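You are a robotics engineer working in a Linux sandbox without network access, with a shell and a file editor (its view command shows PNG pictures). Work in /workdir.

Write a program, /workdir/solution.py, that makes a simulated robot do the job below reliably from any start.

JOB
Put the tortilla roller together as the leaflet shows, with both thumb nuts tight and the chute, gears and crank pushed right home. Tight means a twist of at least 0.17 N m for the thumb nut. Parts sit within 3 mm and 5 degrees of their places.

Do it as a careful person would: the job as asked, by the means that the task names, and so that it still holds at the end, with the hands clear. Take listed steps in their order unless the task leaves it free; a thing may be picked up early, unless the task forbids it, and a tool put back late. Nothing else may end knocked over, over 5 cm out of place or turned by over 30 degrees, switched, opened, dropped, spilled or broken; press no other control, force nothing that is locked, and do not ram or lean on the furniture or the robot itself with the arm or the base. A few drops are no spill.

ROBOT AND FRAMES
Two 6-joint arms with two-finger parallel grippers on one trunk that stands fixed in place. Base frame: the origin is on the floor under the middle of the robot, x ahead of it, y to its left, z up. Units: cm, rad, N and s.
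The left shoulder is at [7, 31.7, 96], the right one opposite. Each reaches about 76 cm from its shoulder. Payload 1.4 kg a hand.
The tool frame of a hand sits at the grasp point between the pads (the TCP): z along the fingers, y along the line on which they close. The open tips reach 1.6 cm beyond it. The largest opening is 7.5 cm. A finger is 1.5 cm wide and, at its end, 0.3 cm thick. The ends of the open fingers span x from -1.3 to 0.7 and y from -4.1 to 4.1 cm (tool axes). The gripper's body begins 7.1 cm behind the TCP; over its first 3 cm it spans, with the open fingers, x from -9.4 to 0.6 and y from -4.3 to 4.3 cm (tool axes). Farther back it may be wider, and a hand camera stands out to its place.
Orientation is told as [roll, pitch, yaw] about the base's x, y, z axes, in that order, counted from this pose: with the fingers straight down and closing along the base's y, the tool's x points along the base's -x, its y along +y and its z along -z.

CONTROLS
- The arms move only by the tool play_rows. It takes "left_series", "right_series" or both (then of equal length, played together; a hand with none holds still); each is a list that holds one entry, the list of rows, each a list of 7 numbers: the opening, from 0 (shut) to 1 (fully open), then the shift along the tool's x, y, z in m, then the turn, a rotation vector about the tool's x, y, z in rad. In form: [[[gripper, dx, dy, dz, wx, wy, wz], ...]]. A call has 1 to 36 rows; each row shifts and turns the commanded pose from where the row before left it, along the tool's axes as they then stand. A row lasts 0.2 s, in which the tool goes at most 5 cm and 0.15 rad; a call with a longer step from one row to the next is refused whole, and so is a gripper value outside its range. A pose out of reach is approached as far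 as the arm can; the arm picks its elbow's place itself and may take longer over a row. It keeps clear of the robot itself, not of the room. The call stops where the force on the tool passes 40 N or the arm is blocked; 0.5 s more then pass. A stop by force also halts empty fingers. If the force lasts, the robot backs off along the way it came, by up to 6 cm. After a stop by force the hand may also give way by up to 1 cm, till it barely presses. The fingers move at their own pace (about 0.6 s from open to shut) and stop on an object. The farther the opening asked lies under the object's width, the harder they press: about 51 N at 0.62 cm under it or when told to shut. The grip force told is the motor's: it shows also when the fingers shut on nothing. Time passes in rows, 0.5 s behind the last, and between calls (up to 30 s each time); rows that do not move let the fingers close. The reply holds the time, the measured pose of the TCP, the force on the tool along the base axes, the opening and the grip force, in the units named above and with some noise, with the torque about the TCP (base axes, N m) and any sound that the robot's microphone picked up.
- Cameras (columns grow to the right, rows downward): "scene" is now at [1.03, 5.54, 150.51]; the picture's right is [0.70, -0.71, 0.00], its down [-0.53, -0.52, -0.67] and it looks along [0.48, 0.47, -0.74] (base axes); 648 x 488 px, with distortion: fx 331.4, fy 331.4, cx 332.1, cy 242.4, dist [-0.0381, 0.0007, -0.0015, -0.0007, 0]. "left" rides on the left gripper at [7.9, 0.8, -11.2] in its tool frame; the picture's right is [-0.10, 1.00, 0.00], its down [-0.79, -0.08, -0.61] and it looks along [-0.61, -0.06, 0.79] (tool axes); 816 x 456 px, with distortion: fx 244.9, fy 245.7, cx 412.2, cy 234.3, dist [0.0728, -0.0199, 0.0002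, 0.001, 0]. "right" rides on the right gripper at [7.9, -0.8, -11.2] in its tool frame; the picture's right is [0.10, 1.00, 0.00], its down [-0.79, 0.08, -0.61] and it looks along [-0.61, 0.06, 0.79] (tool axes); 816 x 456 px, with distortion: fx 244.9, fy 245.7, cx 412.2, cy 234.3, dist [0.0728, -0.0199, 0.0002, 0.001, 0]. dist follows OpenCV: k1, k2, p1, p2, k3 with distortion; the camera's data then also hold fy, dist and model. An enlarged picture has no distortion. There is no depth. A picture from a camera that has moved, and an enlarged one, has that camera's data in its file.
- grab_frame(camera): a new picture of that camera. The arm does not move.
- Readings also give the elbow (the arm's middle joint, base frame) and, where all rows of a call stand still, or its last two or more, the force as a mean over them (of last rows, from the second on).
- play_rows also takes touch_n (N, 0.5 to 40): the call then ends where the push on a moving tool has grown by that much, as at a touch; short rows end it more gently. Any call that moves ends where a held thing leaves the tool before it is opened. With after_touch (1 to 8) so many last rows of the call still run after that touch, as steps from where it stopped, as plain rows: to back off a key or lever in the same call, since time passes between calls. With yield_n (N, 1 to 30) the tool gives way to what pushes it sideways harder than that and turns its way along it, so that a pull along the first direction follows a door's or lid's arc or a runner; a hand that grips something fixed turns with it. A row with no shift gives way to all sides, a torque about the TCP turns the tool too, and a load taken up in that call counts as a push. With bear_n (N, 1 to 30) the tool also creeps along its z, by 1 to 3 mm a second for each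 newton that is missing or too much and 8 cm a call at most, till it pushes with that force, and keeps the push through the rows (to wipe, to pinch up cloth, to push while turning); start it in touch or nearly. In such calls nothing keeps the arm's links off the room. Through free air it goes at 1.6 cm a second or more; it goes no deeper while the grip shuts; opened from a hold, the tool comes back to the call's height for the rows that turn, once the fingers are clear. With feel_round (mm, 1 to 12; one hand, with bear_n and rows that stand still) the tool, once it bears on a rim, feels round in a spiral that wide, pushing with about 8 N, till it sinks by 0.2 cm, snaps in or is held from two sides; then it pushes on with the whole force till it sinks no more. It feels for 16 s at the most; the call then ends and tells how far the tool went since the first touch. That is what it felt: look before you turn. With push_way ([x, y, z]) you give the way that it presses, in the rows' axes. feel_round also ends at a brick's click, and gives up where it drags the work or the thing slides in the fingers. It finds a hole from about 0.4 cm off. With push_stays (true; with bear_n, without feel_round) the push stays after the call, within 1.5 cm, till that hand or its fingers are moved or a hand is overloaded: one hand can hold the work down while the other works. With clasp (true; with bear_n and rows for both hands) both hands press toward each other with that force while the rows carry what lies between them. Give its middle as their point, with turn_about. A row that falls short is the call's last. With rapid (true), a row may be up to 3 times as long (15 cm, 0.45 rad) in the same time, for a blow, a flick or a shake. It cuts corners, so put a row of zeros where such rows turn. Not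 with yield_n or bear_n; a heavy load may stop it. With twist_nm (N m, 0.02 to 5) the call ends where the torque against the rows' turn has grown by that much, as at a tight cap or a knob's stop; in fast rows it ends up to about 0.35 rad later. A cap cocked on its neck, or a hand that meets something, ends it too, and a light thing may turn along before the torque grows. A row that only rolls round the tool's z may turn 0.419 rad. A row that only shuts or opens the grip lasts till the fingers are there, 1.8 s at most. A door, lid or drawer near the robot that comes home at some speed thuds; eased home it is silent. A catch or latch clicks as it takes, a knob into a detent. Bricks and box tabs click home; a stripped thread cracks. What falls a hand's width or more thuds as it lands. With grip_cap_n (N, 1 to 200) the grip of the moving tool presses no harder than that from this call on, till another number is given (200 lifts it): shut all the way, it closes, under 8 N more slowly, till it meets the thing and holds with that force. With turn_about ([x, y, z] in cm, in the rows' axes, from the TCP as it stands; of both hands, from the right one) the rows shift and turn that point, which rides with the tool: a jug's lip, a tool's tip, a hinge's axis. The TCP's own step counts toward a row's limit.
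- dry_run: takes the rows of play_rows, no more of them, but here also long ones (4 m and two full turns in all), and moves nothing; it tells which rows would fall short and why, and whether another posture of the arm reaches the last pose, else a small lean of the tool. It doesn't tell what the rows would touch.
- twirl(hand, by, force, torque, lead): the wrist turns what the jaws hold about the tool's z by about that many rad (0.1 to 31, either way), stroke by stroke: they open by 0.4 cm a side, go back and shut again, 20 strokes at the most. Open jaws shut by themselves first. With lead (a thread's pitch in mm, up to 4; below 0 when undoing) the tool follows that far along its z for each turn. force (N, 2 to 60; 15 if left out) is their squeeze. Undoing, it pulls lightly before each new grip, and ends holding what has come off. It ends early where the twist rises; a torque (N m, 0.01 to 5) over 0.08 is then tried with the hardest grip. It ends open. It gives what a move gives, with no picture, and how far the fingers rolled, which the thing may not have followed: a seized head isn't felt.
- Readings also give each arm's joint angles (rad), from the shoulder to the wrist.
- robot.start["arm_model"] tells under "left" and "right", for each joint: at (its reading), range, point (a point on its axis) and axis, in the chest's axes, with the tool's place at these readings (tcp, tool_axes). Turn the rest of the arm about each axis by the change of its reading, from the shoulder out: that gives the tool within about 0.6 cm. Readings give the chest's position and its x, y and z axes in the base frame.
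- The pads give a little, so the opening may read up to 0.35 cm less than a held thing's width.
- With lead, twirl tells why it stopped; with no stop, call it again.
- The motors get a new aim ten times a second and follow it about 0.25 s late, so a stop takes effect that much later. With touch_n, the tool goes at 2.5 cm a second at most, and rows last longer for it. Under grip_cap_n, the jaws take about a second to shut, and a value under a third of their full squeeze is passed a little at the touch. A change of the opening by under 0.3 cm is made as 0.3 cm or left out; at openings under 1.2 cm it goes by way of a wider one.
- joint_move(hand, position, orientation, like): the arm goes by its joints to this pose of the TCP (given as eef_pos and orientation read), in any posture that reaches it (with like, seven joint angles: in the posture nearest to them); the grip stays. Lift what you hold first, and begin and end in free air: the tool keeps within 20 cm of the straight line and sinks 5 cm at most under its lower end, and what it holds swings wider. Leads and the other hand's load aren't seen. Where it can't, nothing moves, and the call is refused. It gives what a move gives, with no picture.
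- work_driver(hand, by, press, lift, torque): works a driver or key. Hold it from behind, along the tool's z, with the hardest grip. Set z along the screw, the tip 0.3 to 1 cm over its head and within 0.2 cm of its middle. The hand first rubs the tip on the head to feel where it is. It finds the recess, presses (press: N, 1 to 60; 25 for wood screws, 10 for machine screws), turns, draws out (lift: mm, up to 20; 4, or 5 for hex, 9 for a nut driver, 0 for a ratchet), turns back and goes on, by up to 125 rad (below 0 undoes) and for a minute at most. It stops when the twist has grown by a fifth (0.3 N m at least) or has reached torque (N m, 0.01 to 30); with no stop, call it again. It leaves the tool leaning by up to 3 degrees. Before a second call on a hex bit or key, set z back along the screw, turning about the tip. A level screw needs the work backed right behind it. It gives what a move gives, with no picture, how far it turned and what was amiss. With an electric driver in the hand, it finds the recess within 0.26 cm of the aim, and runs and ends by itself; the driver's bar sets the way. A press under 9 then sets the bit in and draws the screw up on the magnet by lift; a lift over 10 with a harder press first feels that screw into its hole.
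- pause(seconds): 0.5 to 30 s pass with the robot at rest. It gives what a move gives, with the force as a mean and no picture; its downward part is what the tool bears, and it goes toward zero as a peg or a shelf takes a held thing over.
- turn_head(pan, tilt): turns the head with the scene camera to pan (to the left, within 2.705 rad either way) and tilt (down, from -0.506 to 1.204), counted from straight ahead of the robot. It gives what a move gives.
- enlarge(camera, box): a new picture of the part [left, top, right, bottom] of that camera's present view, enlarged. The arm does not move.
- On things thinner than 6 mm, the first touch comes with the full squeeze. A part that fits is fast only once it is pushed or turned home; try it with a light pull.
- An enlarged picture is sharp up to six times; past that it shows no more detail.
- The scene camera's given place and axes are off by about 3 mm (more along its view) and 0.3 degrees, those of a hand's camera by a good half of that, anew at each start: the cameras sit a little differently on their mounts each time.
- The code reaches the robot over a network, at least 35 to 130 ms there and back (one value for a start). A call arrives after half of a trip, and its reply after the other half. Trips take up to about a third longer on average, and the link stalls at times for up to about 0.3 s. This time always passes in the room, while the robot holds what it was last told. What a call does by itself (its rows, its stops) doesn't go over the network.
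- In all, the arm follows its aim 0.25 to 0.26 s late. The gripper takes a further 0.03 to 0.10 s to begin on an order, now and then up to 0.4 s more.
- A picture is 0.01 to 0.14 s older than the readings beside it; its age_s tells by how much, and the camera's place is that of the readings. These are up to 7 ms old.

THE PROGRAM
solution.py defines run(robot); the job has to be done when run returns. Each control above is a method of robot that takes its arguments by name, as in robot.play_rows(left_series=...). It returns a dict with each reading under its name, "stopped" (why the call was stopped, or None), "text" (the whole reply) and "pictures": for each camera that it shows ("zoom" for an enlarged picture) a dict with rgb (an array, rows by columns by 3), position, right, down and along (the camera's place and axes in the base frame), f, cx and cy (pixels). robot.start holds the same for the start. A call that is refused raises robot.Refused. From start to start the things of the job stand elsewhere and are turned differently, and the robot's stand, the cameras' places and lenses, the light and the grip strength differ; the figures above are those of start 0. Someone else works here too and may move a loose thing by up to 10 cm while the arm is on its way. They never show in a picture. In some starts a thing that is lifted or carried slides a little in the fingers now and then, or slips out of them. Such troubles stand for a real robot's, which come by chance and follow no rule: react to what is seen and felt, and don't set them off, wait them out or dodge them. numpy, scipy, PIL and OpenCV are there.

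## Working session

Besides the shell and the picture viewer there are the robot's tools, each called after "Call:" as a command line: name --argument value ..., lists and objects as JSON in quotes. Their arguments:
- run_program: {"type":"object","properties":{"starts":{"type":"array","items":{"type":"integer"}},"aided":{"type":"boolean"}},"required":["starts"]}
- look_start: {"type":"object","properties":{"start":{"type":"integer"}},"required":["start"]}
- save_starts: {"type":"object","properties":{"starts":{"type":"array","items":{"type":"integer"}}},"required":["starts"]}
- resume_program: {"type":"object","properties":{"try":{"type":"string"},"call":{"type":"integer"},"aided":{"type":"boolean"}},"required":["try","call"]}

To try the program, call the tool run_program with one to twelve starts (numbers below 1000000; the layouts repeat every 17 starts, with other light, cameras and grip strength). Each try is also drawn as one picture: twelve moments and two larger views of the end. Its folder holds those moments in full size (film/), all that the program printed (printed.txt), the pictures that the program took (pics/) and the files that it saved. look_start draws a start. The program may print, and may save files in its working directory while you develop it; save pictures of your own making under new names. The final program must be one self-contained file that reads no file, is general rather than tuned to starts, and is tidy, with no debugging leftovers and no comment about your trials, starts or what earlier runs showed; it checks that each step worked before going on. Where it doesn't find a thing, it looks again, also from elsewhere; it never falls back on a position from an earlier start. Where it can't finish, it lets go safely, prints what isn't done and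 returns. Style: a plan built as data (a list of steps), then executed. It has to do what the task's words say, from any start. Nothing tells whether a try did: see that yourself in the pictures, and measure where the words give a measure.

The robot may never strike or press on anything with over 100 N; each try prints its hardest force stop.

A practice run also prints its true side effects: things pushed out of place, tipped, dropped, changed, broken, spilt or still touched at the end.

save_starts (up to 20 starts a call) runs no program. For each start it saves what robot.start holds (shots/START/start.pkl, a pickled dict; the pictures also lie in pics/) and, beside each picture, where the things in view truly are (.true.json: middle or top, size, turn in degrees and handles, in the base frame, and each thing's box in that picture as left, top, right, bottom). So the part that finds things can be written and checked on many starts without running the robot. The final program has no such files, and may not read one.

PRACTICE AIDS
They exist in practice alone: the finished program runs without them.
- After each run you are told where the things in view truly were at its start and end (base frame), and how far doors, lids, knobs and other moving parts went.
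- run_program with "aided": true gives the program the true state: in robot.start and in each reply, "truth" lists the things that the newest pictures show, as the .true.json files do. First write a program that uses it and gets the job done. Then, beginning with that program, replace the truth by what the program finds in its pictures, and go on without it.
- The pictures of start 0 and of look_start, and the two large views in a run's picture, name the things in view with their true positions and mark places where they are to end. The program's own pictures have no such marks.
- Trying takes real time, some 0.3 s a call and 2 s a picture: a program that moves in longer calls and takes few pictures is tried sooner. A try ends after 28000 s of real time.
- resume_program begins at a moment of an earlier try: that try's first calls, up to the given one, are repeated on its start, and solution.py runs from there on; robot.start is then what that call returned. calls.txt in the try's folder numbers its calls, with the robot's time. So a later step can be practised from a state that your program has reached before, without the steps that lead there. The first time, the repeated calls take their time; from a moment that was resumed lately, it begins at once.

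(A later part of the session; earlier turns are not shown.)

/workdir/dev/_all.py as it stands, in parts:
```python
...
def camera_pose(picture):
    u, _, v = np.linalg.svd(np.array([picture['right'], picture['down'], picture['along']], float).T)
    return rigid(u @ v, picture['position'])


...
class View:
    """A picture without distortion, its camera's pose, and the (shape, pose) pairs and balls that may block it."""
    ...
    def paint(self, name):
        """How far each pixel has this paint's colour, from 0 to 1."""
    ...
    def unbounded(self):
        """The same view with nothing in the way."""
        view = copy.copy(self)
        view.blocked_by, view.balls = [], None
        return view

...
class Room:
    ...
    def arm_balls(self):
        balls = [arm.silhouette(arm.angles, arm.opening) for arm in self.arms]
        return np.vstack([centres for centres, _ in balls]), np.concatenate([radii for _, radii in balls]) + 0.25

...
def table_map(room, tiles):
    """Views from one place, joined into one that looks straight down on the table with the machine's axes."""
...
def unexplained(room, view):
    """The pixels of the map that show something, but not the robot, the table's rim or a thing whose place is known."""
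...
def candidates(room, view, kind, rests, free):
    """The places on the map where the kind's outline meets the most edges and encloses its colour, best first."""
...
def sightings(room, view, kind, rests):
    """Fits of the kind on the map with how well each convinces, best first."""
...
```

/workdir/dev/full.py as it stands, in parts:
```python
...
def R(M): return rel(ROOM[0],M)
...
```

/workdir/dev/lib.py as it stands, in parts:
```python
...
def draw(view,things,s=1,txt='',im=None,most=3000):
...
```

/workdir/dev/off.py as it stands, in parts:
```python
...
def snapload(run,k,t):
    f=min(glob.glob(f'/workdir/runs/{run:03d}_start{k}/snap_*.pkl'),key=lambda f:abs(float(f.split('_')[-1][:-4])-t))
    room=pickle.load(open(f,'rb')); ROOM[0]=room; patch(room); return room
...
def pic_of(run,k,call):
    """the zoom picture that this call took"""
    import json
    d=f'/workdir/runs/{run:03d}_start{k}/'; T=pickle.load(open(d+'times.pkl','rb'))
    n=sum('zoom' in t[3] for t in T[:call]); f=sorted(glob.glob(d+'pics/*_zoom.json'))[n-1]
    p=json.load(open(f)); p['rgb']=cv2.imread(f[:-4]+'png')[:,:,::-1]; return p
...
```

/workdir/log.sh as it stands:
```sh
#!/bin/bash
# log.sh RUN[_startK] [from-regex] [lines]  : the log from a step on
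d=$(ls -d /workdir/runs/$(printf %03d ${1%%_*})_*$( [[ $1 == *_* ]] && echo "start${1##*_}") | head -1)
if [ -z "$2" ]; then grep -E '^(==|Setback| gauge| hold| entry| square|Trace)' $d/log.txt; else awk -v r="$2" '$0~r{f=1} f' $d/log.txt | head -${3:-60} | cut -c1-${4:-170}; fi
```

```bash
cd /workdir && cat src/j_find.py && ls runs/054_start36/ | head -60
```

```text
# ---------------------------------------------------------------- finding things

TABLE_LOW, TABLE_HIGH = np.array([-46.0, -25.0]), np.array([47.0, 32.0])
TABLE_SPOTS = level(np.stack(np.meshgrid(*map(np.arange, TABLE_LOW, TABLE_HIGH, (3, 3))), -1).reshape(-1, 2), 1)
SPOT_WEIGHTS = np.where(TABLE_SPOTS[:, 1] < 20, 1, 0.2)
MACHINE_SPOTS = skin([box((-12, -10, 0), (12, 10, 14))], 6)
MAP_LOW, MAP_HIGH, MAP_SCALE = TABLE_LOW - 4, TABLE_HIGH + (9, 4), 12
HIDING_SPOTS = np.array([(x, y, 0) for y in (14, -10) for x in (0, -24, 24)])
SEARCH_ORDER = [(LEAFLET,), (BOARD,), (CHUTE,), (HOPPER,), ROLLERS, (CRANK,), (BAR,), (GEAR,), (NUT,)]
CONVINCING = {BOARD: 0.3, NUT: 0.68, GEAR: 0.5}
TABLE_RIM = [box((-60, -40, 0), (-46, 60, 0.01)), box((47, -40, 0), (48, 60, 0.01)), box((-60, -40, 0), (60, -24.6, 0.01))]
PARKS = np.array([(swing, *folded, 0, 0) for swing in np.arange(-4, 5) * 0.3
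                  for folded in ((-0.66, 2.0, 1.4), (-0.4, 1.95, 1.42), (-0.1, 1.7, 1.4), (0.24, 1.26, 1.14))])
FOLDED = np.array([0, -0.4, 1.95, 1.42, 0, 0])


def find_frame(view):
    """The frame's pose, tried at each of the largest green patches, or None."""
    green = cv2.dilate((view.paint('green') > 0.5).astype(np.uint8), np.ones((5, 5), np.uint8))
    _, _, patches, middles = cv2.connectedComponentsWithStats(green)
    fits = []
    for k in np.argsort(-patches[1:, 4])[:3] + 1:
        spot = view.on_plane(middles[k], TABLE + 5)
        for yaw in np.arctan2(spot[1], spot[0]) + np.arange(-150, -29, 10) * DEG:
            guess = shift(spot[0], spot[1], TABLE) @ turn(Z, yaw)
            fits.append(Fit(FRAME, guess, [view], leeway(guess, (4, 4, 0.1), (0.002, 0.002, 0.08)), most=250))
    best = max(fits, key=lambda fit: fit.match * min(fit.count, 200), default=None)
    return best.pose if best and best.match > 0.35 and best.count > 60 else None


def register(room, doubt, more=np.zeros((0, 3))):
    """Corrects the scene camera's pose by what it sees of the frame. Returns the view, or None."""
    view = room.scene(np.vstack([moved(room.frame, corners((-11, -10, 0), (11, 10, 14))), more]))
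    fit = Fit(FRAME, room.frame, [view], leeway(room.frame, doubt, np.array([0.01, 0.01, 0.035]) * doubt), most=1200)
    if fit.match < 0.55 or fit.count < 200:
        return None
    room.head.correct(room.frame @ inverse(fit.pose))
    view.pose = room.frame @ inverse(fit.pose) @ view.pose
    return view


def locate_frame(room):
    """Finds the frame in the scene camera's picture; if it doesn't show, folds the arms away and looks around."""
    head = room.head
    for bearing in (None, 0, 0.8, -0.8, 0.4, -0.4):
        if bearing is not None:
            for arm in room.arms:
                arm.home = FOLDED
            park(room)
            head.face(np.array([55 * np.cos(bearing), 55 * np.sin(bearing), TABLE]))
        head.lens.balls = room.arm_balls()
        room.frame = find_frame(head.lens)
        if room.frame is not None:
            room.frame[:3] = (shift(*room.frame[:2, 3], TABLE) @ turn(Z, heading(room.frame)))[:3]
            head.face(room.frame[:3, 3])
            clear_the_view(room, TABLE_SPOTS, SPOT_WEIGHTS)
            if register(room, 0.6) and register(room, 0.2):
                return
            room.frame = None
    raise Trouble('the frame is nowhere to be seen')


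def hidden_by(room, arm, angles, spots):
    eye = room.head.lens.pose[:3, 3]
    centres, radii = arm.silhouette(angles, arm.opening)
    return behind_balls(spots - eye, centres - eye, radii + 1.5)


def clear_the_view(room, spots, weights):
    """Parks each arm, as folded as may be, where it hides the least of these spots. Returns which are still hidden."""
    spots = moved(room.frame, spots)
    for arm, other in (room.arms, room.arms[::-1]):
        free = PARKS[clearance(arm, PARKS, WIDEST, room.obstacles(arm), far=5) > 4]
        prices = [(weights * hidden_by(room, arm, angles, spots)).sum() + norm(angles - FOLDED - 0.6 * arm.side * np.eye(6)[0]) for angles in free]
        if len(free):
            arm.home = free[np.argmin(prices)]
            park(room, other)
    return np.any([hidden_by(room, arm, arm.angles, spots) for arm in room.arms], axis=0)


def table_map(room, tiles):
    """Views from one place, joined into one that looks straight down on the table with the machine's axes."""
    eye = tiles[0].pose[:3, 3]
    nadir = moved(inverse(room.frame), eye)
    lens = {'f': MAP_SCALE * nadir[2], 'cx': (nadir[0] - MAP_LOW[0]) * MAP_SCALE, 'cy': (MAP_HIGH[1] - nadir[1]) * MAP_SCALE}
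    columns, rows = np.meshgrid(*map(np.arange, (MAP_HIGH - MAP_LOW) * MAP_SCALE))
    points = moved(room.frame, np.stack([MAP_LOW[0] + columns / MAP_SCALE, MAP_HIGH[1] - rows / MAP_SCALE, 0 * rows], -1))
    total, weight = 0, 1e-6
    for tile in tiles:
        pixels = np.clip(tile.project(points), -9, 9999).astype(np.float32)
        inside = np.clip(np.minimum(pixels, tile.size - 1 - pixels).min(-1, keepdims=True), 0, 30)
        total, weight = total + inside * cv2.remap(tile.rgb, pixels, None, cv2.INTER_CUBIC), weight + inside
    return View({'rgb': np.uint8(total / weight), **lens}, rigid(room.frame[:3, :3] * [1, -1, -1], eye))


def map_from_head(room):
    xs, ys = np.linspace(MAP_LOW[0], MAP_HIGH[0], 4), np.linspace(MAP_LOW[1], MAP_HIGH[1], 3)
    view = table_map(room, [room.head.look(moved(room.frame, corners((x0 - 1, y0 - 1, 0), (x1 + 1, y1 + 1, 0))))
                            for x0, x1 in zip(xs, xs[1:]) for y0, y1 in zip(ys, ys[1:])])
    view.balls = room.arm_balls()
    return view


def map_from_hand(room, spot):
    """A map of the table round this spot, as a hand's camera sees it from as steeply above as it gets."""
    arm = look_from(room, moved(room.frame, spot), lambda ways: -8 * ways[:, 2], (30, 36))
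    sight(room, arm)
    tile = arm.look(moved(room.frame, spot + corners((-18, -18, 0), (18, 18, 0))))
    centres, radii = arm.balls(arm.angles, arm.opening)
    tile.rgb = tile.rgb * (1 - blots(tile, centres[radii < 2], radii[radii < 2] + 0.25))[..., None]
    return table_map(room, [tile])


def blots(view, centres, radii):
    """The pixels that these balls cover."""
    mask, depths = np.zeros(view.size[::-1], np.uint8), moved(inverse(view.pose), centres)[:, 2]
    for pixel, radius, depth in zip(view.project(centres), radii, depths):
        if depth > 2 * radius:
            cv2.circle(mask, np.int32(pixel), int(1.1 * view.focal[0] * radius / depth), 1, -1)
    return mask


def footprint(view, solids):
    """The pixels that these solids cover."""
    mask = np.zeros(view.size[::-1], np.uint8)
    for solid in solids:
        cv2.fillConvexPoly(mask, cv2.convexHull(np.int32(np.round(view.project(skin([solid], 50 if not solid[2] else 2))))), 1)
    return mask


def unexplained(room, view):
    """The pixels of the map that show something, but not the robot, the table's rim or a thing whose place is known."""
    known = [solid for part in room.parts if part.pose is not None and part.kind is not BOARD for solid in part.solids]
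    taken = footprint(view, known + placed(FRAME_SOLIDS + TABLE_RIM, room.frame) + ROBOT_SOLIDS[:1])
    if view.balls is not None:
        taken |= blots(view, *view.balls)
    return 1 - cv2.dilate(taken | cv2.dilate(np.uint8(~view.rgb.any(2)), np.ones((11, 11), np.uint8)), np.ones((5, 5), np.uint8))


def lying(kind, rests):
    """The unlike ways in which a thing can lie: each of its rests at close enough headings."""
    for rest in rests:
        same = 2 if kind in (*ROLLERS, GEAR) else 1 if kind is NUT else sum((rest @ M @ inverse(rest))[2, 2] > 0.99 for M in kind.alike)
        on_end = kind.axle is not None and abs(rest[2, :3] @ kind.axle) > 0.9
        half = 0.01 if on_end else 0.55 if kind is LEAFLET else np.pi / same
        for yaw in np.arange(-half, half, min(1.1 / min(kind.size, 16), 0.26)):
            yield turn(Z, yaw) @ rest


def candidates(room, view, kind, rests, free):
    """The places on the map where the kind's outline meets the most edges and encloses its colour, best first."""
    shape, edges = (GEAR_BLANK, view.stencil('gold', 0.7 * MAP_SCALE)) if kind is GEAR else (kind.shape, view)
    step, cell = (2 if kind.size < 3 else 3 if kind.size < 10 else 4), 16
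    span, border = cell * MAP_SCALE // step + 1, 60 * MAP_SCALE // step
    free, colour = (cv2.resize(np.float32(image), None, fx=1 / step, fy=1 / step, interpolation=cv2.INTER_AREA)
                    for image in (free, cv2.blur(view.paint(kind.colour), (7, 7))))
    maps = [np.pad(edges.edge_maps(step, paint)[:, 1:-1, 1:-1] * free, ((0, 0), (border,) * 2, (border,) * 2)) for paint in shape.paints]
    colour, found = np.pad(colour, border), []

    def windows(pixels):
        cells = np.floor((np.clip(pixels, -500, view.size + 500) + 0.5) / step).astype(int) + border - span // 2
        return [(slice(row, row + span), slice(column, column + span)) for column, row in cells]

    spots = [(x, 20) for x in (-8, 8)] if kind is LEAFLET else [(x, y) for x in range(-40, 41, cell) for y in range(-17, 16, cell)]
    for x, y in spots:
        for pose in lying(kind, rests):
            pose = room.frame @ shift(x, y) @ pose
            outline = Outline(shape, pose, view.unbounded(), 200)
            if len(outline.points) < 10:
                continue
            score = np.mean([maps[paint][way][window] for paint, way, window in zip(outline.painted, outline.ways, windows(outline.pixels))], 0)
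            score *= 0.2 + np.mean([colour[window] for window in windows(view.project(moved(pose, kind.core)))], 0)
            centre = moved(pose, kind.middle)
            for _ in range(2):
                row, column = np.unravel_index(score.argmax(), score.shape)
                there = view.on_plane(view.project(centre) + (np.array([column, row]) - span // 2) * step, centre[2])
                found.append((score[row, column], shift(*there - centre) @ pose))
                cv2.circle(score, (int(column), int(row)), 2 * MAP_SCALE // step, 0, -1)
    chosen = []
    for score, pose in sorted(found, key=lambda entry: -entry[0])[:200]:
        if sum(norm(moved(pose, kind.middle) - moved(other, kind.middle)) < 1.5 for _, other in chosen) < 3:
            chosen.append((score, pose))
    return chosen[:15]


def set_down(room, view, kind, pose):
    """The pose that looks the same in the view, with the thing resting on the board or on the table."""
    centre = moved(pose, kind.middle)
    height = centre[2] - moved(pose, kind.skin)[:, 2].min() + room.ground(centre)
    return shift(*view.on_plane(view.project(centre), height) - centre) @ pose


def sightings(room, view, kind, rests):
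    """Fits of the kind on the map with how well each convinces, best first."""
    free, found = unexplained(room, view), []
    view.blocked_by = room.sights([room.board]) + [(FRAME, room.frame)]
    for score, pose in candidates(room, view, kind, rests, free):
        pose = set_down(room, view, kind, pose)
        fit = fit_lying(kind, pose, view, (0.4, 0.4, 0.01), 0.06, 280)
        columns, rows = np.clip(view.project(moved(fit.pose, kind.core)).astype(int), 0, view.size - 1).T
        colour = np.average(cv2.blur(view.paint(kind.colour), (7, 7))[rows, columns], weights=free[rows, columns] + 0.01)
        found.append((fit.match * (0.5 + 0.5 * colour) * (min(score / 0.12, 1) * min(0.1 + 2 * free[rows, columns].mean(), 1)) ** 0.5, fit))
    return sorted(found, key=lambda entry: -entry[0])


def look_for(room, view, kinds, leniency):
    """Gives the missing parts of these kinds, which look alike on the map, the places that convince."""
    missing = [part for part in room.parts if part.kind in kinds and part.pose is None]
    if not missing:
        return
    kind, poses = missing[0].kind, []
    rests = kind.rests if kind in room.toppled else kind.rests[:1 + (kind in (CRANK, GEAR))]
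    missed = room.missed_at[kind]
    found = [(score * 0.85 ** sum(norm(moved(fit.pose, kind.middle) - spot) < 1 for spot in missed), fit.pose)
             for score, fit in sightings(room, view, kind, rests)]
    for score, pose in sorted(found, key=lambda entry: -entry[0]):
        apart = all(norm(moved(pose, kind.middle) - moved(other, kind.middle)) > 2.1 for other in poses)
        if score > leniency * CONVINCING.get(kind, 0.57) and apart and len(poses) < len(missing):
            poses.append(pose)
    if kind in ROLLERS:
        def shade(pose):
            return np.median(view.smooth.sum(2)[footprint(view, [rod(1.7, -6, 6, at=pose @ ALONG_X)]) > 0])

        poses.sort(key=shade, reverse=True)
        if len(poses) == 1 and shade(poses[0]) < 1.07 * np.median(view.smooth.sum(2)):
            missing.reverse()
        poses = [right_way_round(part.kind, pose, view, 0) for part, pose in zip(missing, poses)]
    for part, pose in zip(missing, poses):
        part.pose = pose


def missing_things(room):
    return [part for part in room.parts if part.pose is None and part is not room.leaflet]


def search(room, view, leniency=1.0):
    """Looks on this map for all that is missing."""
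    for kinds in SEARCH_ORDER:
        look_for(room, view, kinds, leniency)
    for part in room.parts:
        if len(part.kind.grips) and part.pose is None:
            room.toppled.add(part.kind)
        elif len(part.kind.grips) and not (part.slot or part.perched):
            part.pose = set_down(room, view, part.kind, part.pose)


def confirm(room, view):
    """Forgets the places of the things that are lost, and of those that the map ought to show there and doesn't."""
    for part in room.parts:
        part.pose, part.lost = None if part.lost else part.pose, False
    for part in room.parts:
        if part.pose is not None and part.slot is None:
            view.blocked_by = room.sights([room.board, part]) + [(FRAME, room.frame)]
            fit = fit_lying(part.kind, part.pose, view, (0.2, 0.2, 0.01), 0.03, 280)
            if fit.count > 0.5 * len(Outline(part.kind.shape, part.pose, view.unbounded(), 280).points):
                shown = fit.match > 0.8 * CONVINCING.get(part.kind, 0.57)
                part.pose, part.perched = fit.pose if shown else None, part.perched and shown


def search_from_head(room):
    """Maps the table; if something doesn't show, once more with the arms parked elsewhere."""
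    hidden = clear_the_view(room, TABLE_SPOTS, SPOT_WEIGHTS)
    view = map_from_head(room)
    confirm(room, view)
    search(room, view)
    if missing_things(room):
        hidden &= clear_the_view(room, TABLE_SPOTS, SPOT_WEIGHTS * np.where(hidden, 1, 0.03))
        search(room, map_from_head(room), 0.9)
    room.unseen = TABLE_SPOTS[hidden]


def search_from_hands(room):
    """Looks for what is still missing with the hands' cameras, first where the head saw least."""
    for spot in sorted(HIDING_SPOTS, key=lambda spot: -(np.linalg.norm(room.unseen - spot, axis=1) < 14).sum()):
        if room.hands and missing_things(room):
            with contextlib.suppress(Trouble):
                search(room, map_from_hand(room, spot), 1.1)
    clear_the_view(room, MACHINE_SPOTS, 0.2)


def survey(room):
    """Finds all loose things, or makes sure that they still lie where they did."""
    fixtures = [(part, part.pose) for part in (room.leaflet, room.board)]
    search_from_head(room)
    search_from_hands(room)
    for part, pose in fixtures:
        part.pose = pose if part.pose is None else part.pose
calls.txt
end.png
film
film.png
fits
log.txt
map12.jpg
map189.jpg
map19.jpg
map196.jpg
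map199.jpg
map202.jpg
map206.jpg
map209.jpg
map213.jpg
map217.jpg
map41.jpg
map45.jpg
map49.jpg
map490.jpg
map496.jpg
map499.jpg
map502.jpg
map506.jpg
map509.jpg
map513.jpg
map517.jpg
map52.jpg
map525.jpg
map532.jpg
map535.jpg
map538.jpg
map542.jpg
map545.jpg
map549.jpg
map553.jpg
map56.jpg
map561.jpg
map568.jpg
map571.jpg
map574.jpg
map578.jpg
map581.jpg
map585.jpg
map589.jpg
map60.jpg
pics
printed.txt
snap_0.0.pkl
snap_1008.3.pkl
snap_1079.5.pkl
snap_1152.5.pkl
snap_144.4.pkl
snap_182.0.pkl
snap_264.4.pkl
snap_285.5.pkl
snap_321.1.pkl
snap_354.1.pkl
snap_360.2.pkl
snap_38.9.pkl
```

```bash
cd /workdir && ./log.sh 54_36 | cut -c1-140 | head -70
```

```text
== find the frame (call 0, t=0, real 0)
== find the parts (call 6, t=9, real 11)
== learn where the hands truly are (call 19, t=39, real 147)
== find what the head could not see (call 38, t=81, real 191)
== clear the way for the chute (call 61, t=144, real 272)
 hold nut left cost=23.4 w=2.3 p=[  2.8 -13.7   2.2] z=[ 0.  0. -1.] y=[0.35 0.94 0.  ]
 hold nut left cost=23.6 w=2.3 p=[  2.8 -13.7   2.1] z=[ 0. -0. -1.] y=[ 0.37  0.93 -0.  ]
 entry final=False cost=0.7 p=[-10.2 -21.1   2.1] z=[-0.    0.01 -1.  ] y=[-0.35  0.94  0.01]
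 hold chute right cost=11.7 w=0.3 p=[24.   0.1  4.5] z=[-0.01  0.18 -0.98] y=[-1.   -0.07 -0.  ]
== set the chute on the base (call 75, t=182, real 333)
 hold chute right cost=11.7 w=0.3 p=[24.   0.1  4.5] z=[-0.01  0.18 -0.98] y=[-1.   -0.07 -0.  ]
 hold chute right cost=11.7 w=0.3 p=[24.   0.2  4.5] z=[-0.01  0.18 -0.98] y=[-1.   -0.07 -0.  ]
 entry final=False cost=0.7 p=[26.9 -9.6  4.4] z=[ 0.17  0.01 -0.98] y=[-0.01  1.    0.01]
 hold chute right cost=1.9 w=0.3 p=[30.8 -9.5  3.2] z=[-0.64  0.   -0.77] y=[-0. -1.  0.]
 hold chute right cost=2.1 w=0.3 p=[30.5 -9.4  3.2] z=[-0.65 -0.01 -0.76] y=[-0.   -1.    0.01]
 entry final=True cost=0.0 p=[ -6.5 -11.4   4.4] z=[-0.    0.64 -0.77] y=[-1.   -0.01 -0.01]
 gauge base 5.33
== push the chute home (call 119, t=264, real 434)
 gauge base 0.01
== lay the plain roller in the rear slots (call 128, t=286, real 453)
 hold plain roller left cost=5.2 w=4.0 p=[-27.7  10.7   2.9] z=[ 0.09  0.36 -0.93] y=[-0.22  0.92  0.34]
 hold plain roller left cost=5.3 w=4.0 p=[-27.9  10.7   2.7] z=[ 0.09  0.36 -0.93] y=[-0.21  0.92  0.33]
 entry final=True cost=0.0 p=[-0.3  1.7 10. ] z=[ 0.17  0.62 -0.77] y=[0.   0.78 0.63]
 gauge rear 0.05
== lay the forming roller in the front slots (call 153, t=321, real 491)
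 hold forming roller left cost=4.1 w=4.0 p=[-26.9 -10.8   3.8] z=[-0.01 -0.06 -1.  ] y=[-0.11  0.99 -0.05]
 hold forming roller left cost=5.2 w=4.0 p=[-27.1 -11.    3.8] z=[-0.01  0.05 -1.  ] y=[-0.09  0.99  0.05]
 entry final=True cost=1.8 p=[-0.2 -2.4 11.6] z=[-0.01  0.34 -0.94] y=[0.   0.94 0.34]
 gauge front 0.16
== put a bearing bar on the left wall (call 178, t=354, real 533)
 hold bar left cost=1.8 w=1.8 p=[ 11.2 -12.8   2.7] z=[ 0.34 -0.03 -0.94] y=[0.09 1.   0.  ]
Setback at "put a bearing bar on the left wall": the bar is not where it was.
== put a bearing bar on the left wall AFTER SETBACK (call 181, t=360, real 542)
 hold bar left cost=1.8 w=1.8 p=[  5.  -15.2   2.7] z=[ 0.34 -0.02 -0.94] y=[0.07 1.   0.  ]
 hold bar left cost=1.9 w=1.8 p=[  4.9 -15.4   2.8] z=[ 0.34 -0.02 -0.94] y=[ 0.06  1.   -0.  ]
 entry final=True cost=0.0 p=[-7.8 -0.5 12.9] z=[ 0.    0.35 -0.94] y=[-1. -0. -0.]
 gauge left wall 0.10
== put a bearing bar on the right wall (call 242, t=476, real 694)
 hold bar right cost=2.8 w=1.8 p=[ 40.7 -10.    2.6] z=[ 0.4   0.3  -0.87] y=[-0.57  0.82  0.02]
 hold bar right cost=3.1 w=1.8 p=[41.  -9.9  2.7] z=[ 0.42  0.29 -0.86] y=[-0.57  0.82  0.01]
 entry final=True cost=0.0 p=[ 7.9 -0.7 12.9] z=[-0.01  0.5  -0.86] y=[-1.   -0.02 -0.  ]
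 gauge right wall 0.08
== start a thumb nut on the left stud (call 266, t=509, real 730)
 hold nut left cost=1.1 w=2.3 p=[-11.1 -14.9   2.1] z=[ 0.4   0.15 -0.91] y=[-0.35  0.94  0.  ]
 hold nut left cost=2.4 w=2.3 p=[-11.1 -14.8   2. ] z=[ 0.4   0.11 -0.91] y=[-0.26  0.97  0.  ]
 entry final=True cost=0.0 p=[-7.9 -0.5 14.8] z=[ 0.07  0.42 -0.91] y=[-0.99  0.17  0.  ]
 gauge left stud 0.63
== tighten the left thumb nut (call 288, t=541, real 768)
 gauge left stud 0.05
== start a thumb nut on the right stud (call 351, t=680, real 909)
 hold nut right cost=1.2 w=2.3 p=[ -9.4 -21.3   1.8] z=[-0.59  0.38 -0.71] y=[-0.54 -0.84 -0.  ]
 hold nut right cost=2.5 w=2.3 p=[ -9.4 -21.4   2. ] z=[-0.55  0.45 -0.7 ] y=[-0.64 -0.77  0.  ]
 entry final=True cost=0.0 p=[ 8.1 -1.  14.7] z=[-0.13  0.69 -0.71] y=[-0.98 -0.19 -0.01]
 gauge right stud 0.63
== tighten the right thumb nut (call 371, t=714, real 948)
 gauge right stud 0.04
== put a gear on the plain roller (call 440, t=876, real 1130)
 square -20.3
 hold gear left cost=2.5 w=4.0 p=[-31.7 -18.3   4. ] z=[-0.1  -0.32 -0.94] y=[-0.94  0.33 -0.01]
 hold gear left cost=2.7 w=4.0 p=[-31.7 -18.5   4.1] z=[-0.1  -0.3  -0.95] y=[-0.94  0.34 -0.  ]
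 entry final=True cost=0.0 p=[-10.2   0.9  10. ] z=[ 0.34  0.88 -0.34] y=[-0.   -0.36 -0.93]
 gauge rear square 0.02
== push the rear gear home (call 475, t=924, real 1203)
 gauge rear square -0.00
== put a gear on the forming roller (call 484, t=941, real 1223)
Setback at "put a gear on the forming roller": no gear is to be seen.
== put a gear on the forming roller AFTER SETBACK (call 484, t=941, real 1223)
Setback at "put a gear on the forming roller": no gear is to be seen.
== put a gear on the forming roller AFTER SETBACK (call 518, t=1008, real 1321)
Setback at "put a gear on the forming roller": no gear is to be seen.
```

```bash
cd /workdir && python - <<'E'
import cv2,numpy as np
ims=[cv2.imread(f'runs/054_start36/map{k}.jpg') for k in (12,19,490,496)]
ims=[cv2.resize(i,None,fx=.62,fy=.62) for i in ims]
cv2.imwrite('pics/v.png',np.vstack([np.hstack(ims[:2]),np.hstack(ims[2:])]))
E
```

```text
(no output)
```

View /workdir/pics/v.png

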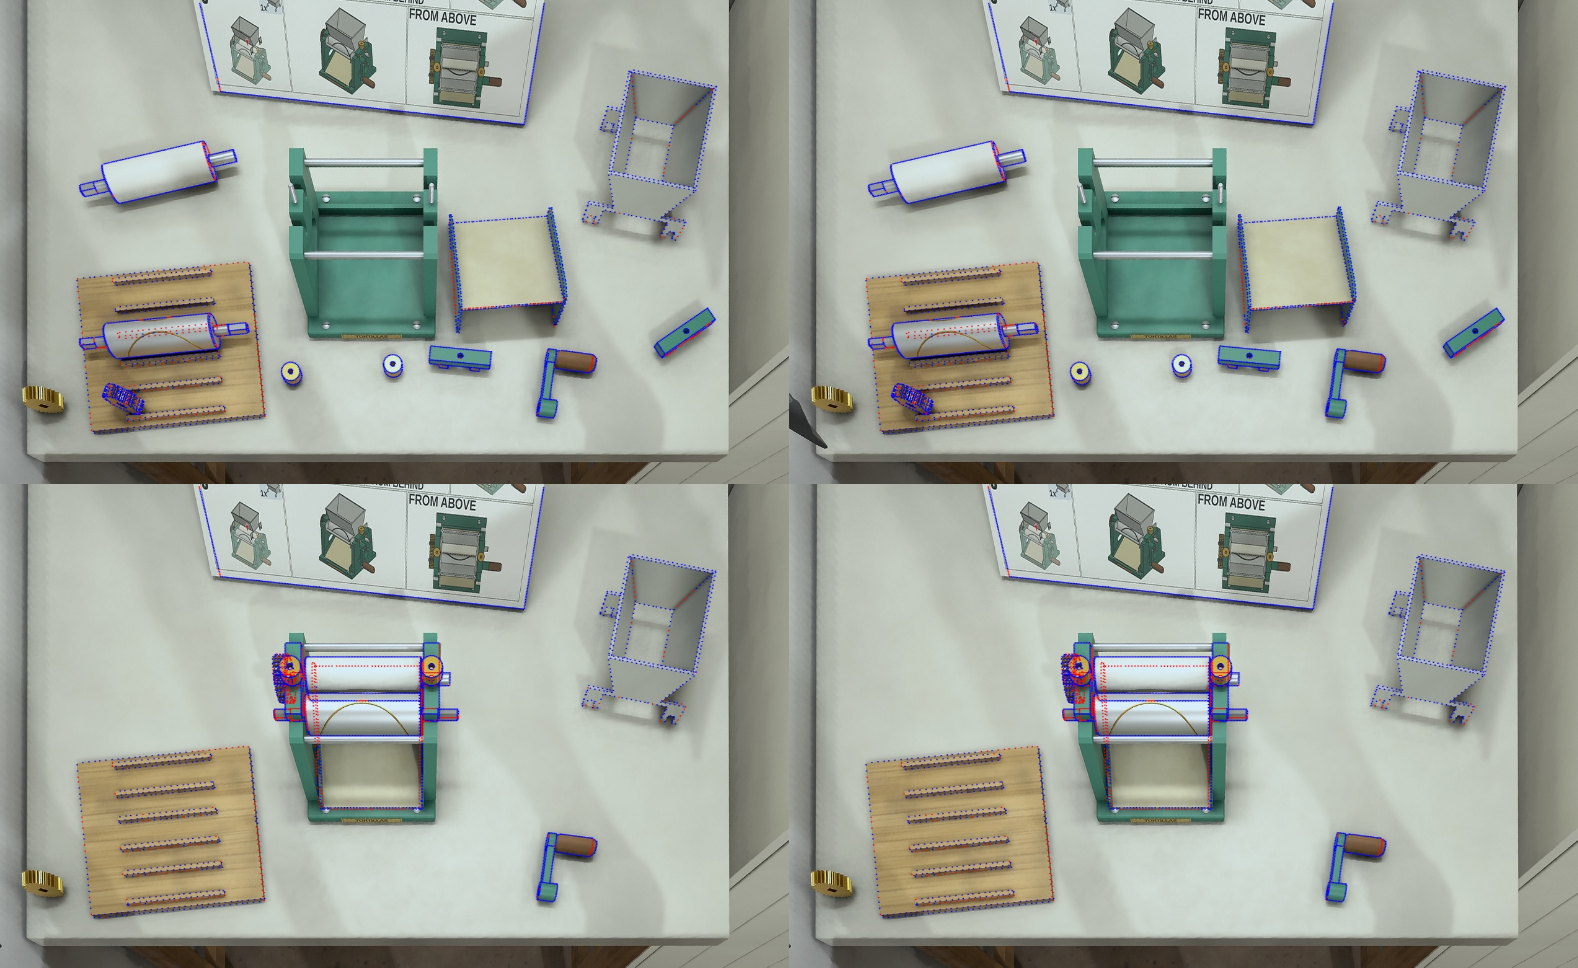

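```bash
cd /workdir/dev && sed -n 1,25p ../runs/054_start36/calls.txt | cut -c1-150; cat x26.py | head -30; grep -n "def surveyed" -A14 run.py; cat ../src/d_vision.py
```

```text
1 2.5 s turn_head
2 2.6 s grab_frame
3 5.9 s play_rows
4 9.0 s play_rows
5 9.1 s enlarge
6 9.3 s enlarge
7 9.6 s enlarge
8 9.7 s enlarge
9 9.8 s enlarge
10 10.0 s enlarge
11 10.1 s enlarge
12 10.2 s enlarge
13 38.9 s play_rows
14 39.0 s enlarge
15 39.1 s enlarge
16 39.2 s enlarge
17 39.4 s enlarge
18 39.5 s enlarge
19 39.6 s enlarge
20 44.5 s enlarge
21 47.3 s play_rows
22 47.4 s enlarge
23 52.0 s play_rows
24 52.1 s enlarge
25 54.8 s play_rows
from off import *
for run,k,t,p,o in((53,34,785,(31.8,48.19,76.05),3.5),):
    room=snapload(run,k,t); arm=room.arms[0]
    M=arm.reading; M[:3,3]=p; T=arm.true_pose(M,arm.errors); print(R(T),(inverse(room.frame)@T)[:3,:3].T)
    closest(room,arm,angles_for(1,T),o,n=5)
93:def surveyed(k):
94-    """offline room with the parts at their true places, plus the board and leaflet as found"""
95-    f=f'/workdir/dev/cache/{k}.pkl'; os.makedirs('/workdir/dev/cache',exist_ok=True); room=layout(k)
96-    if not os.path.exists(f):
97-        r,v=survey_data(k); room.parts,keep=[],room.parts; room.frame,F=r.frame,room.frame
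98-        L=sightings(room,v,LEAFLET,LEAFLET.rests)[0][1].pose; B=sightings(room,v,BOARD,BOARD.rests)[0][1].pose; room.parts=keep; room.frame=F
99-        if k==0: B=shift(15.1,55.9,74)@turn(Z,-50*DEG)
100-        pickle.dump((L,B),open(f,'wb'))
101-    room.leaflet.pose,room.board.pose=pickle.load(open(f,'rb')); room.parts+=[room.leaflet,room.board]
102-    for p in room.parts:
103-        if p.kind is GEAR and p.pose[2,3]<75: p.pose=p.pose@turn(Y,np.pi/2)
104-        if p.kind in(PLAIN,FORMING): p.pose=shift(*p.pose[:3,3])@turn(Z,heading(p.pose))
105-    return room


# ---------------------------------------------------------------- fitting shapes to pictures

def camera_pose(picture):
    u, _, v = np.linalg.svd(np.array([picture['right'], picture['down'], picture['along']], float).T)
    return rigid(u @ v, picture['position'])


def behind_balls(spots, centres, radii):
    """Which spots the balls hide from the origin."""
    ranges = np.linalg.norm(spots, axis=1, keepdims=True)
    along = spots / ranges @ centres.T
    return (((centres ** 2).sum(1) - along ** 2 < radii ** 2) & (along < ranges) & (along > 0)).any(1)


class View:
    """A picture without distortion, its camera's pose, and the (shape, pose) pairs and balls that may block it."""

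    def __init__(self, picture, pose=None, blocked_by=()):
        self.pose = camera_pose(picture) if pose is None else pose
        self.blocked_by, self.balls = list(blocked_by), None
        self.focal = np.array([picture['f'], picture.get('fy', picture['f'])], float)
        self.centre = np.array([picture['cx'], picture['cy']], float)
        rgb = np.ascontiguousarray(picture['rgb'])
        if 'dist' in picture:
            K = np.array([[self.focal[0], 0, self.centre[0]], [0, self.focal[1], self.centre[1]], [0, 0, 1]])
            maps = cv2.initUndistortRectifyMap(K, np.array(picture['dist'], float), None, K, rgb.shape[1::-1], cv2.CV_32FC1)
            rgb = cv2.remap(rgb, *maps, cv2.INTER_CUBIC, borderMode=cv2.BORDER_REPLICATE)
        self.rgb = rgb
        self.size = np.array(rgb.shape[1::-1])
        self.smooth = cv2.GaussianBlur(rgb.astype(np.float32), (0, 0), 0.7)
        opponents = np.float32([[0.5, 0.5, 0.5], [1.3, -1.3, 0], [0.6, 0.6, -1.2]])
        self.tones = cv2.transform(np.sqrt(self.smooth + 8) * 22, opponents)
        self.slopes, self.paints = {}, {}

    def paint(self, name):
        """How far each pixel has this paint's colour, from 0 to 1."""
        if name not in self.paints:
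            red, green, blue = cv2.split(cv2.GaussianBlur(self.smooth, (0, 0), 0.7) + 4)
            greenness, warmth = (green - red) / (green + red), (red - blue) / (red + blue)
            share = {'green': (greenness - 0.05) / 0.07, 'brass': (warmth - 0.25) / 0.12, 'gold': (warmth - 0.5) / 0.12,
                     'pale': np.minimum((0.35 - warmth) / 0.1, (0.1 - greenness) / 0.05), 'any': np.ones_like(red)}[name]
            self.paints[name] = np.clip(share, 0, 1)
        return self.paints[name]

    def pixels(self, spots):
        return spots[..., :2] / np.maximum(spots[..., 2:], 0.1) * self.focal + self.centre

    def project(self, points):
        return self.pixels(moved(inverse(self.pose), points))

    def on_plane(self, pixels, height):
        flat = (np.asarray(pixels, float) - self.centre) / self.focal
        rays = np.concatenate([flat, np.ones_like(flat[..., :1])], -1) @ self.pose[:3, :3].T
        return self.pose[:3, 3] + rays * (height - self.pose[2, 3]) / rays[..., 2:]

    def shows(self, pixels, border=0):
        return ((pixels >= border) & (pixels <= self.size - 1 - border)).all(-1)

    def unbounded(self):
        """The same view with nothing in the way."""
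        view = copy.copy(self)
        view.blocked_by, view.balls = [], None
        return view

    def stencil(self, paint, size):
        """The same view, showing nothing but the patches of this paint, with gaps of `size` pixels closed."""
        view, disc = copy.copy(self), cv2.getStructuringElement(cv2.MORPH_ELLIPSE, (int(size) | 1,) * 2)
        patches = cv2.morphologyEx(self.paint(paint), cv2.MORPH_CLOSE, disc)
        view.tones, view.slopes = cv2.merge([cv2.GaussianBlur(patches, (0, 0), size / 8) * 60] * 3), {}
        return view

    def edge_maps(self, step, paint):
        """How clearly an edge of this paint runs through each pixel, for eight directions, at one pixel in `step`."""
        if (step, paint) not in self.slopes:
            small, painted = (cv2.resize(image, None, fx=1 / step, fy=1 / step, interpolation=cv2.INTER_AREA)
                              for image in (self.tones, self.paint(paint)))
            gx, gy = (cv2.Sobel(small, cv2.CV_32F, *way, scale=1 / 8) for way in ((1, 0), (0, 1)))
            xx, yy, xy = (gx * gx).sum(2), (gy * gy).sum(2), (gx * gy).sum(2)
            size = np.sqrt(xx + yy) + 1e-6
            strength = size ** 2 / (size ** 2 + 7 ** 2) * cv2.dilate(painted, np.ones((3, 3), np.uint8))
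            maps = [strength * np.maximum(((xx - yy) * np.cos(a) + 2 * xy * np.sin(a)) / size ** 2, 0) ** 3
                    for a in np.arange(8) * np.pi / 4]
            maps = [cv2.GaussianBlur(m, (0, 0), 0.8) - cv2.GaussianBlur(m, (0, 0), 5) for m in np.float32(maps)]
            self.slopes[step, paint] = np.pad(np.array(maps), ((0, 0), (1, 1), (1, 1)))
        return self.slopes[step, paint]


class Outline:
    """The visible edge spots of a shape in one view, and the picture's edges near them."""

    def __init__(self, shape, pose, view, most=700):
        self.view, self.paints, self.to_camera = view, shape.paints, inverse(view.pose)
        M = self.to_camera @ pose
        edges, share = shape.edge_spots(M, view, most)
        spots = moved(M, shape.on_edges(edges, share)[0])
        clear = ~shape.hides(M, spots)
        for other, place in view.blocked_by:
            clear[clear] = ~other.hides(self.to_camera @ place, spots[clear])
        if view.balls is not None:
            clear &= ~behind_balls(spots, moved(self.to_camera, view.balls[0]), view.balls[1])
        self.edges, self.share = edges[clear], share[clear]
        self.painted = shape.painted[self.edges]
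        self.points, ways = shape.on_edges(self.edges, self.share)
        self.pixels = self.at(pose)
        along = view.pixels(moved(M, self.points + ways * 0.01)) - self.pixels
        self.along = along / np.maximum(np.linalg.norm(along, axis=1, keepdims=True), 1e-12)
        self.across = self.along[:, ::-1] * [1, -1]
        self.ways = np.round(np.arctan2(self.across[:, 1], self.across[:, 0]) * 8 / np.pi).astype(int) % 8

    def at(self, pose):
        return self.view.pixels(moved(self.to_camera @ pose, self.points))

    def agreement(self, pixels, step):
        """The mean edge strength under the spots, for a stack of places of them."""
        cell = np.floor((pixels + 0.5) / step).astype(int) + 1
        total = 0
        for k, paint in enumerate(self.paints):
            maps, own = self.view.edge_maps(step, paint), self.painted == k
            columns, rows = np.clip(cell[..., own, 0], 0, maps.shape[2] - 1), np.clip(cell[..., own, 1], 0, maps.shape[1] - 1)
            total = total + maps[self.ways[own], rows, columns].sum(-1)
        return total / max(len(self.ways), 1)

    def search(self, reach):
        """Finds the strongest few edges across each spot."""
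        steps = np.arange(-reach - 2, reach + 3, dtype=np.float32)
        line = self.pixels[:, None] + self.across[:, None] * steps[:, None]
        profile = sum(cv2.remap(self.view.tones, np.float32(line + self.along[:, None] * k), None, cv2.INTER_LINEAR,
                                borderMode=cv2.BORDER_REPLICATE) for k in (-3, -1.5, 0, 1.5, 3)) / 5
        slope = np.linalg.norm(profile[:, 2:] - profile[:, :-2], axis=2) / 2
        before, here, after = slope[:, :-2], slope[:, 1:-1], slope[:, 2:]
        painted = np.choose(self.painted[:, None], [cv2.remap(self.view.paint(name), np.float32(line), None, cv2.INTER_LINEAR)
                                                    for name in self.paints])
        peaks = np.where((here > before) & (here >= after) & (here > 2.5), here, 0) * np.maximum(painted[:, :-4], painted[:, 4:])
        places = steps[2:-2] + 0.5 * (before - after) / np.minimum(before - 2 * here + after, -1e-6)
        best = np.argsort(-peaks, axis=1)[:, :4]
        peaks = np.take_along_axis(peaks, best, 1)
        self.offsets = np.where(peaks > 0, np.take_along_axis(places, best, 1), 1e3)
        self.strengths = peaks ** 2 / (peaks ** 2 + 7 ** 2) * np.sqrt(peaks / np.maximum(peaks[:, :1], 1e-6))

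    def support(self):
        """How strong an edge runs right through each spot, from 0 to 1."""
        self.search(3)
        return (self.strengths * np.exp(-0.5 * (self.offsets / 0.9) ** 2)).max(1)

    def slide(self, pose):
        return ((self.at(pose) - self.pixels) * self.across).sum(1)

    def pull(self, slide, blur):
        """How far each spot should slide to meet its edge, and how surely."""
        apart = self.offsets - slide[:, None]
        likely = self.strengths * np.exp(-0.5 * (apart / blur) ** 2)
        total = likely.sum(1) + 1e-9
        return (likely * apart).sum(1) / total, total / (total + 0.1)


def leeway(pose, shifts, turns, axes=None):
    """The twists (columns, one sigma each) by which a pose may be wrong, along the given axes."""
    axes = np.eye(3) if axes is None else axes[:3, :3]
    return np.block([[axes * np.broadcast_to(shifts, 3), np.zeros((3, 3))],
                     [np.zeros((3, 3)), axes * np.broadcast_to(turns, 3)]])


class Fit:
    """The pose of a shape that best meets the edges in the views, starting from a guess.
    `match` is the share of its outline that is met, `weakest` that share in the direction where it is least."""

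    def __init__(self, shape, guess, views, doubt, reach=None, pivot=None, most=700, start=0):
        self.shape, self.guess, self.views, self.doubt, self.most = shape, guess, views, doubt, most
        self.pivot = moved(guess, (shape.low + shape.high) / 2) if pivot is None else pivot
        self.state, self.firmness = np.zeros(doubt.shape[1]) + start, np.eye(doubt.shape[1])
        self.match, self.weakest, self.count = 0.0, 0.0, 0
        if reach is None:
            scale = max(view.focal[0] / norm(view.pose[:3, 3] - self.pivot) for view in views)
            reach = 3 * scale * max(np.linalg.norm(doubt[:3], 2), np.linalg.norm(doubt[3:], 2) * norm(shape.high - shape.low) / 4)
        for step, needed, span in ((8, 70, 200), (4, 24, 70), (2, 7, 16)):
            if reach > needed:
                self.sweep(min(reach, span), step)
                reach = 2.5 * step
        for span, blurs in ((10, (5, 4, 3)), (6, (2.5, 2, 1.5)), (3, (1.2, 1, 0.8))):
            if span <= max(reach, 3) * 2:
                self.settle(span, blurs)
        self.pose = self.pose_at(self.state)
        self.spread = doubt @ np.linalg.inv(self.firmness) @ doubt.T

    def pose_at(self, state):
        return nudge(self.doubt @ state, self.pivot) @ self.guess

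    def outlines(self, most):
        found = [Outline(self.shape, self.pose_at(self.state), view, most) for view in self.views]
        return [outline for outline in found if len(outline.points) >= 8]

    def nudged(self):
        return [self.pose_at(self.state + step) for step in np.eye(len(self.state)) * 1e-3]

    def sweep(self, reach, step):
        """Tries the three ways in which the doubt moves the outline most, on a grid."""
        outlines = self.outlines(250)
        if not outlines:
            return
        rates = [np.stack([o.at(pose) - o.pixels for pose in self.nudged()], -1) * 1e3 for o in outlines]
        stacked = np.concatenate(rates).reshape(-1, len(self.state))
        _, sizes, ways = np.linalg.svd(stacked, full_matrices=False)
        sizes = sizes[:3] / np.sqrt(len(stacked) / 2)
        spans = [np.arange(-n, n + 1) * step / size for size in sizes for n in [int(min(reach, 3.5 * size) / step)]]
        grid = np.stack(np.meshgrid(*spans), -1).reshape(-1, len(spans))
        states = grid[(grid ** 2).sum(1) < 14] @ ways[:len(spans)]
        score = sum(o.agreement(o.pixels + np.einsum('nak,gk->gna', rate, states, optimize=True), step) * len(o.points)
                    for o, rate in zip(outlines, rates))
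        self.state = self.state + states[np.argmax(score * np.exp(-0.02 * ((states + self.state) ** 2).sum(1)))]

    def settle(self, span, blurs):
        outlines = self.outlines(self.most)
        self.count = sum(len(o.points) for o in outlines)
        if not outlines:
            return
        for outline in outlines:
            outline.search(span)
        rates = np.concatenate([np.stack([o.slide(pose) for pose in self.nudged()], 1) * 1e3 for o in outlines])
        worth = np.concatenate([np.full(len(o.points), min(0.4, 120 / len(o.points))) for o in outlines])
        for blur in np.repeat(blurs, 3):
            pose = self.pose_at(self.state)
            pull, sure = (np.concatenate(x) for x in zip(*(o.pull(o.slide(pose), blur) for o in outlines)))
            weighted = rates.T * sure * worth / max(blur / 2, 0.6) ** 2
            self.firmness = weighted @ rates + np.eye(len(self.state))
            self.state = self.state + 1.3 * np.linalg.solve(self.firmness, weighted @ pull - self.state)
        across = np.concatenate([o.across for o in outlines])
        self.match = float(sure.mean())
        self.weakest = np.linalg.eigvals(np.linalg.solve(across.T @ across + np.eye(2), across.T * sure @ across)).real.min()
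```

```bash
cd /workdir/dev && cat >> off.py <<'E'
def map_of(room,run,k,first):
    tiles=[View(p,room.head.correction@camera_pose(p)) for p in (pic_of(run,k,c) for c in range(first,first+6))]
    v=table_map(room,tiles); v.balls=room.arm_balls(); return v
E
cat > x31.py <<'E'
from off import *
room=snapload(54,36,38.9); v=map_of(room,54,36,7)
gs=[p for p in room.parts if p.kind is GEAR]; print([p.pose is None for p in gs])
free=unexplained(room,v)
for s,p in candidates(room,v,GEAR,GEAR.rests,free)[:6]: print(round(s,3),R(p))
for s,f in sightings(room,v,GEAR,GEAR.rests)[:6]: print(round(s,3),round(f.match,2),f.count,R(f.pose))
c=v.rgb[560:720,0:200]; g=np.uint8(cv2.merge([v.paint('gold')*255]*3))[560:720,0:200]; fr=cv2.merge([free*255]*3)[560:720,0:200]
best=sightings(room,v,GEAR,GEAR.rests)[0][1]
d=draw(v.unbounded(),[(GEAR.shape,best.pose)],most=500)[560:720,0:200]
cv2.imwrite('../pics/v.png',cv2.resize(np.hstack([c[:,:,::-1],g,fr,d]),None,fx=2,fy=2))
E
python x31.py
```

```text
[False, True]
0.057 [-43.16 -18.22   2.  ] [ 0.   0.  78.8]
0.047 [-43.16 -18.46   2.  ] [  0.   0. -90.]
0.046 [-42.19 -17.73   2.  ] [ 0.   0.  50.7]
0.044 [-40.   -19.19   2.  ] [ 0.   0.  64.7]
0.039 [-41.22 -18.95   2.  ] [ 0.   0.  78.8]
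0.038 [-40.49 -19.19   2.  ] [ 0.   0.  50.7]
0.335 0.76 157 [-42.78 -18.66   2.  ] [-1.  -1.6 91.1]
0.324 0.76 159 [-42.82 -18.63   2.  ] [ -2.6   2.8 -87.9]
0.268 0.74 152 [-42.8  -18.64   2.  ] [-0.3 -0.7 91.9]
0.151 0.39 160 [-42.94 -17.25   2.  ] [ 1.9  0.6 58.5]
0.107 0.33 154 [-41.26 -19.72   2.  ] [-3.9 -0.7 22.8]
0.097 0.27 163 [-39.9  -19.02   2.  ] [-1.7 -1.2 56.7]
```

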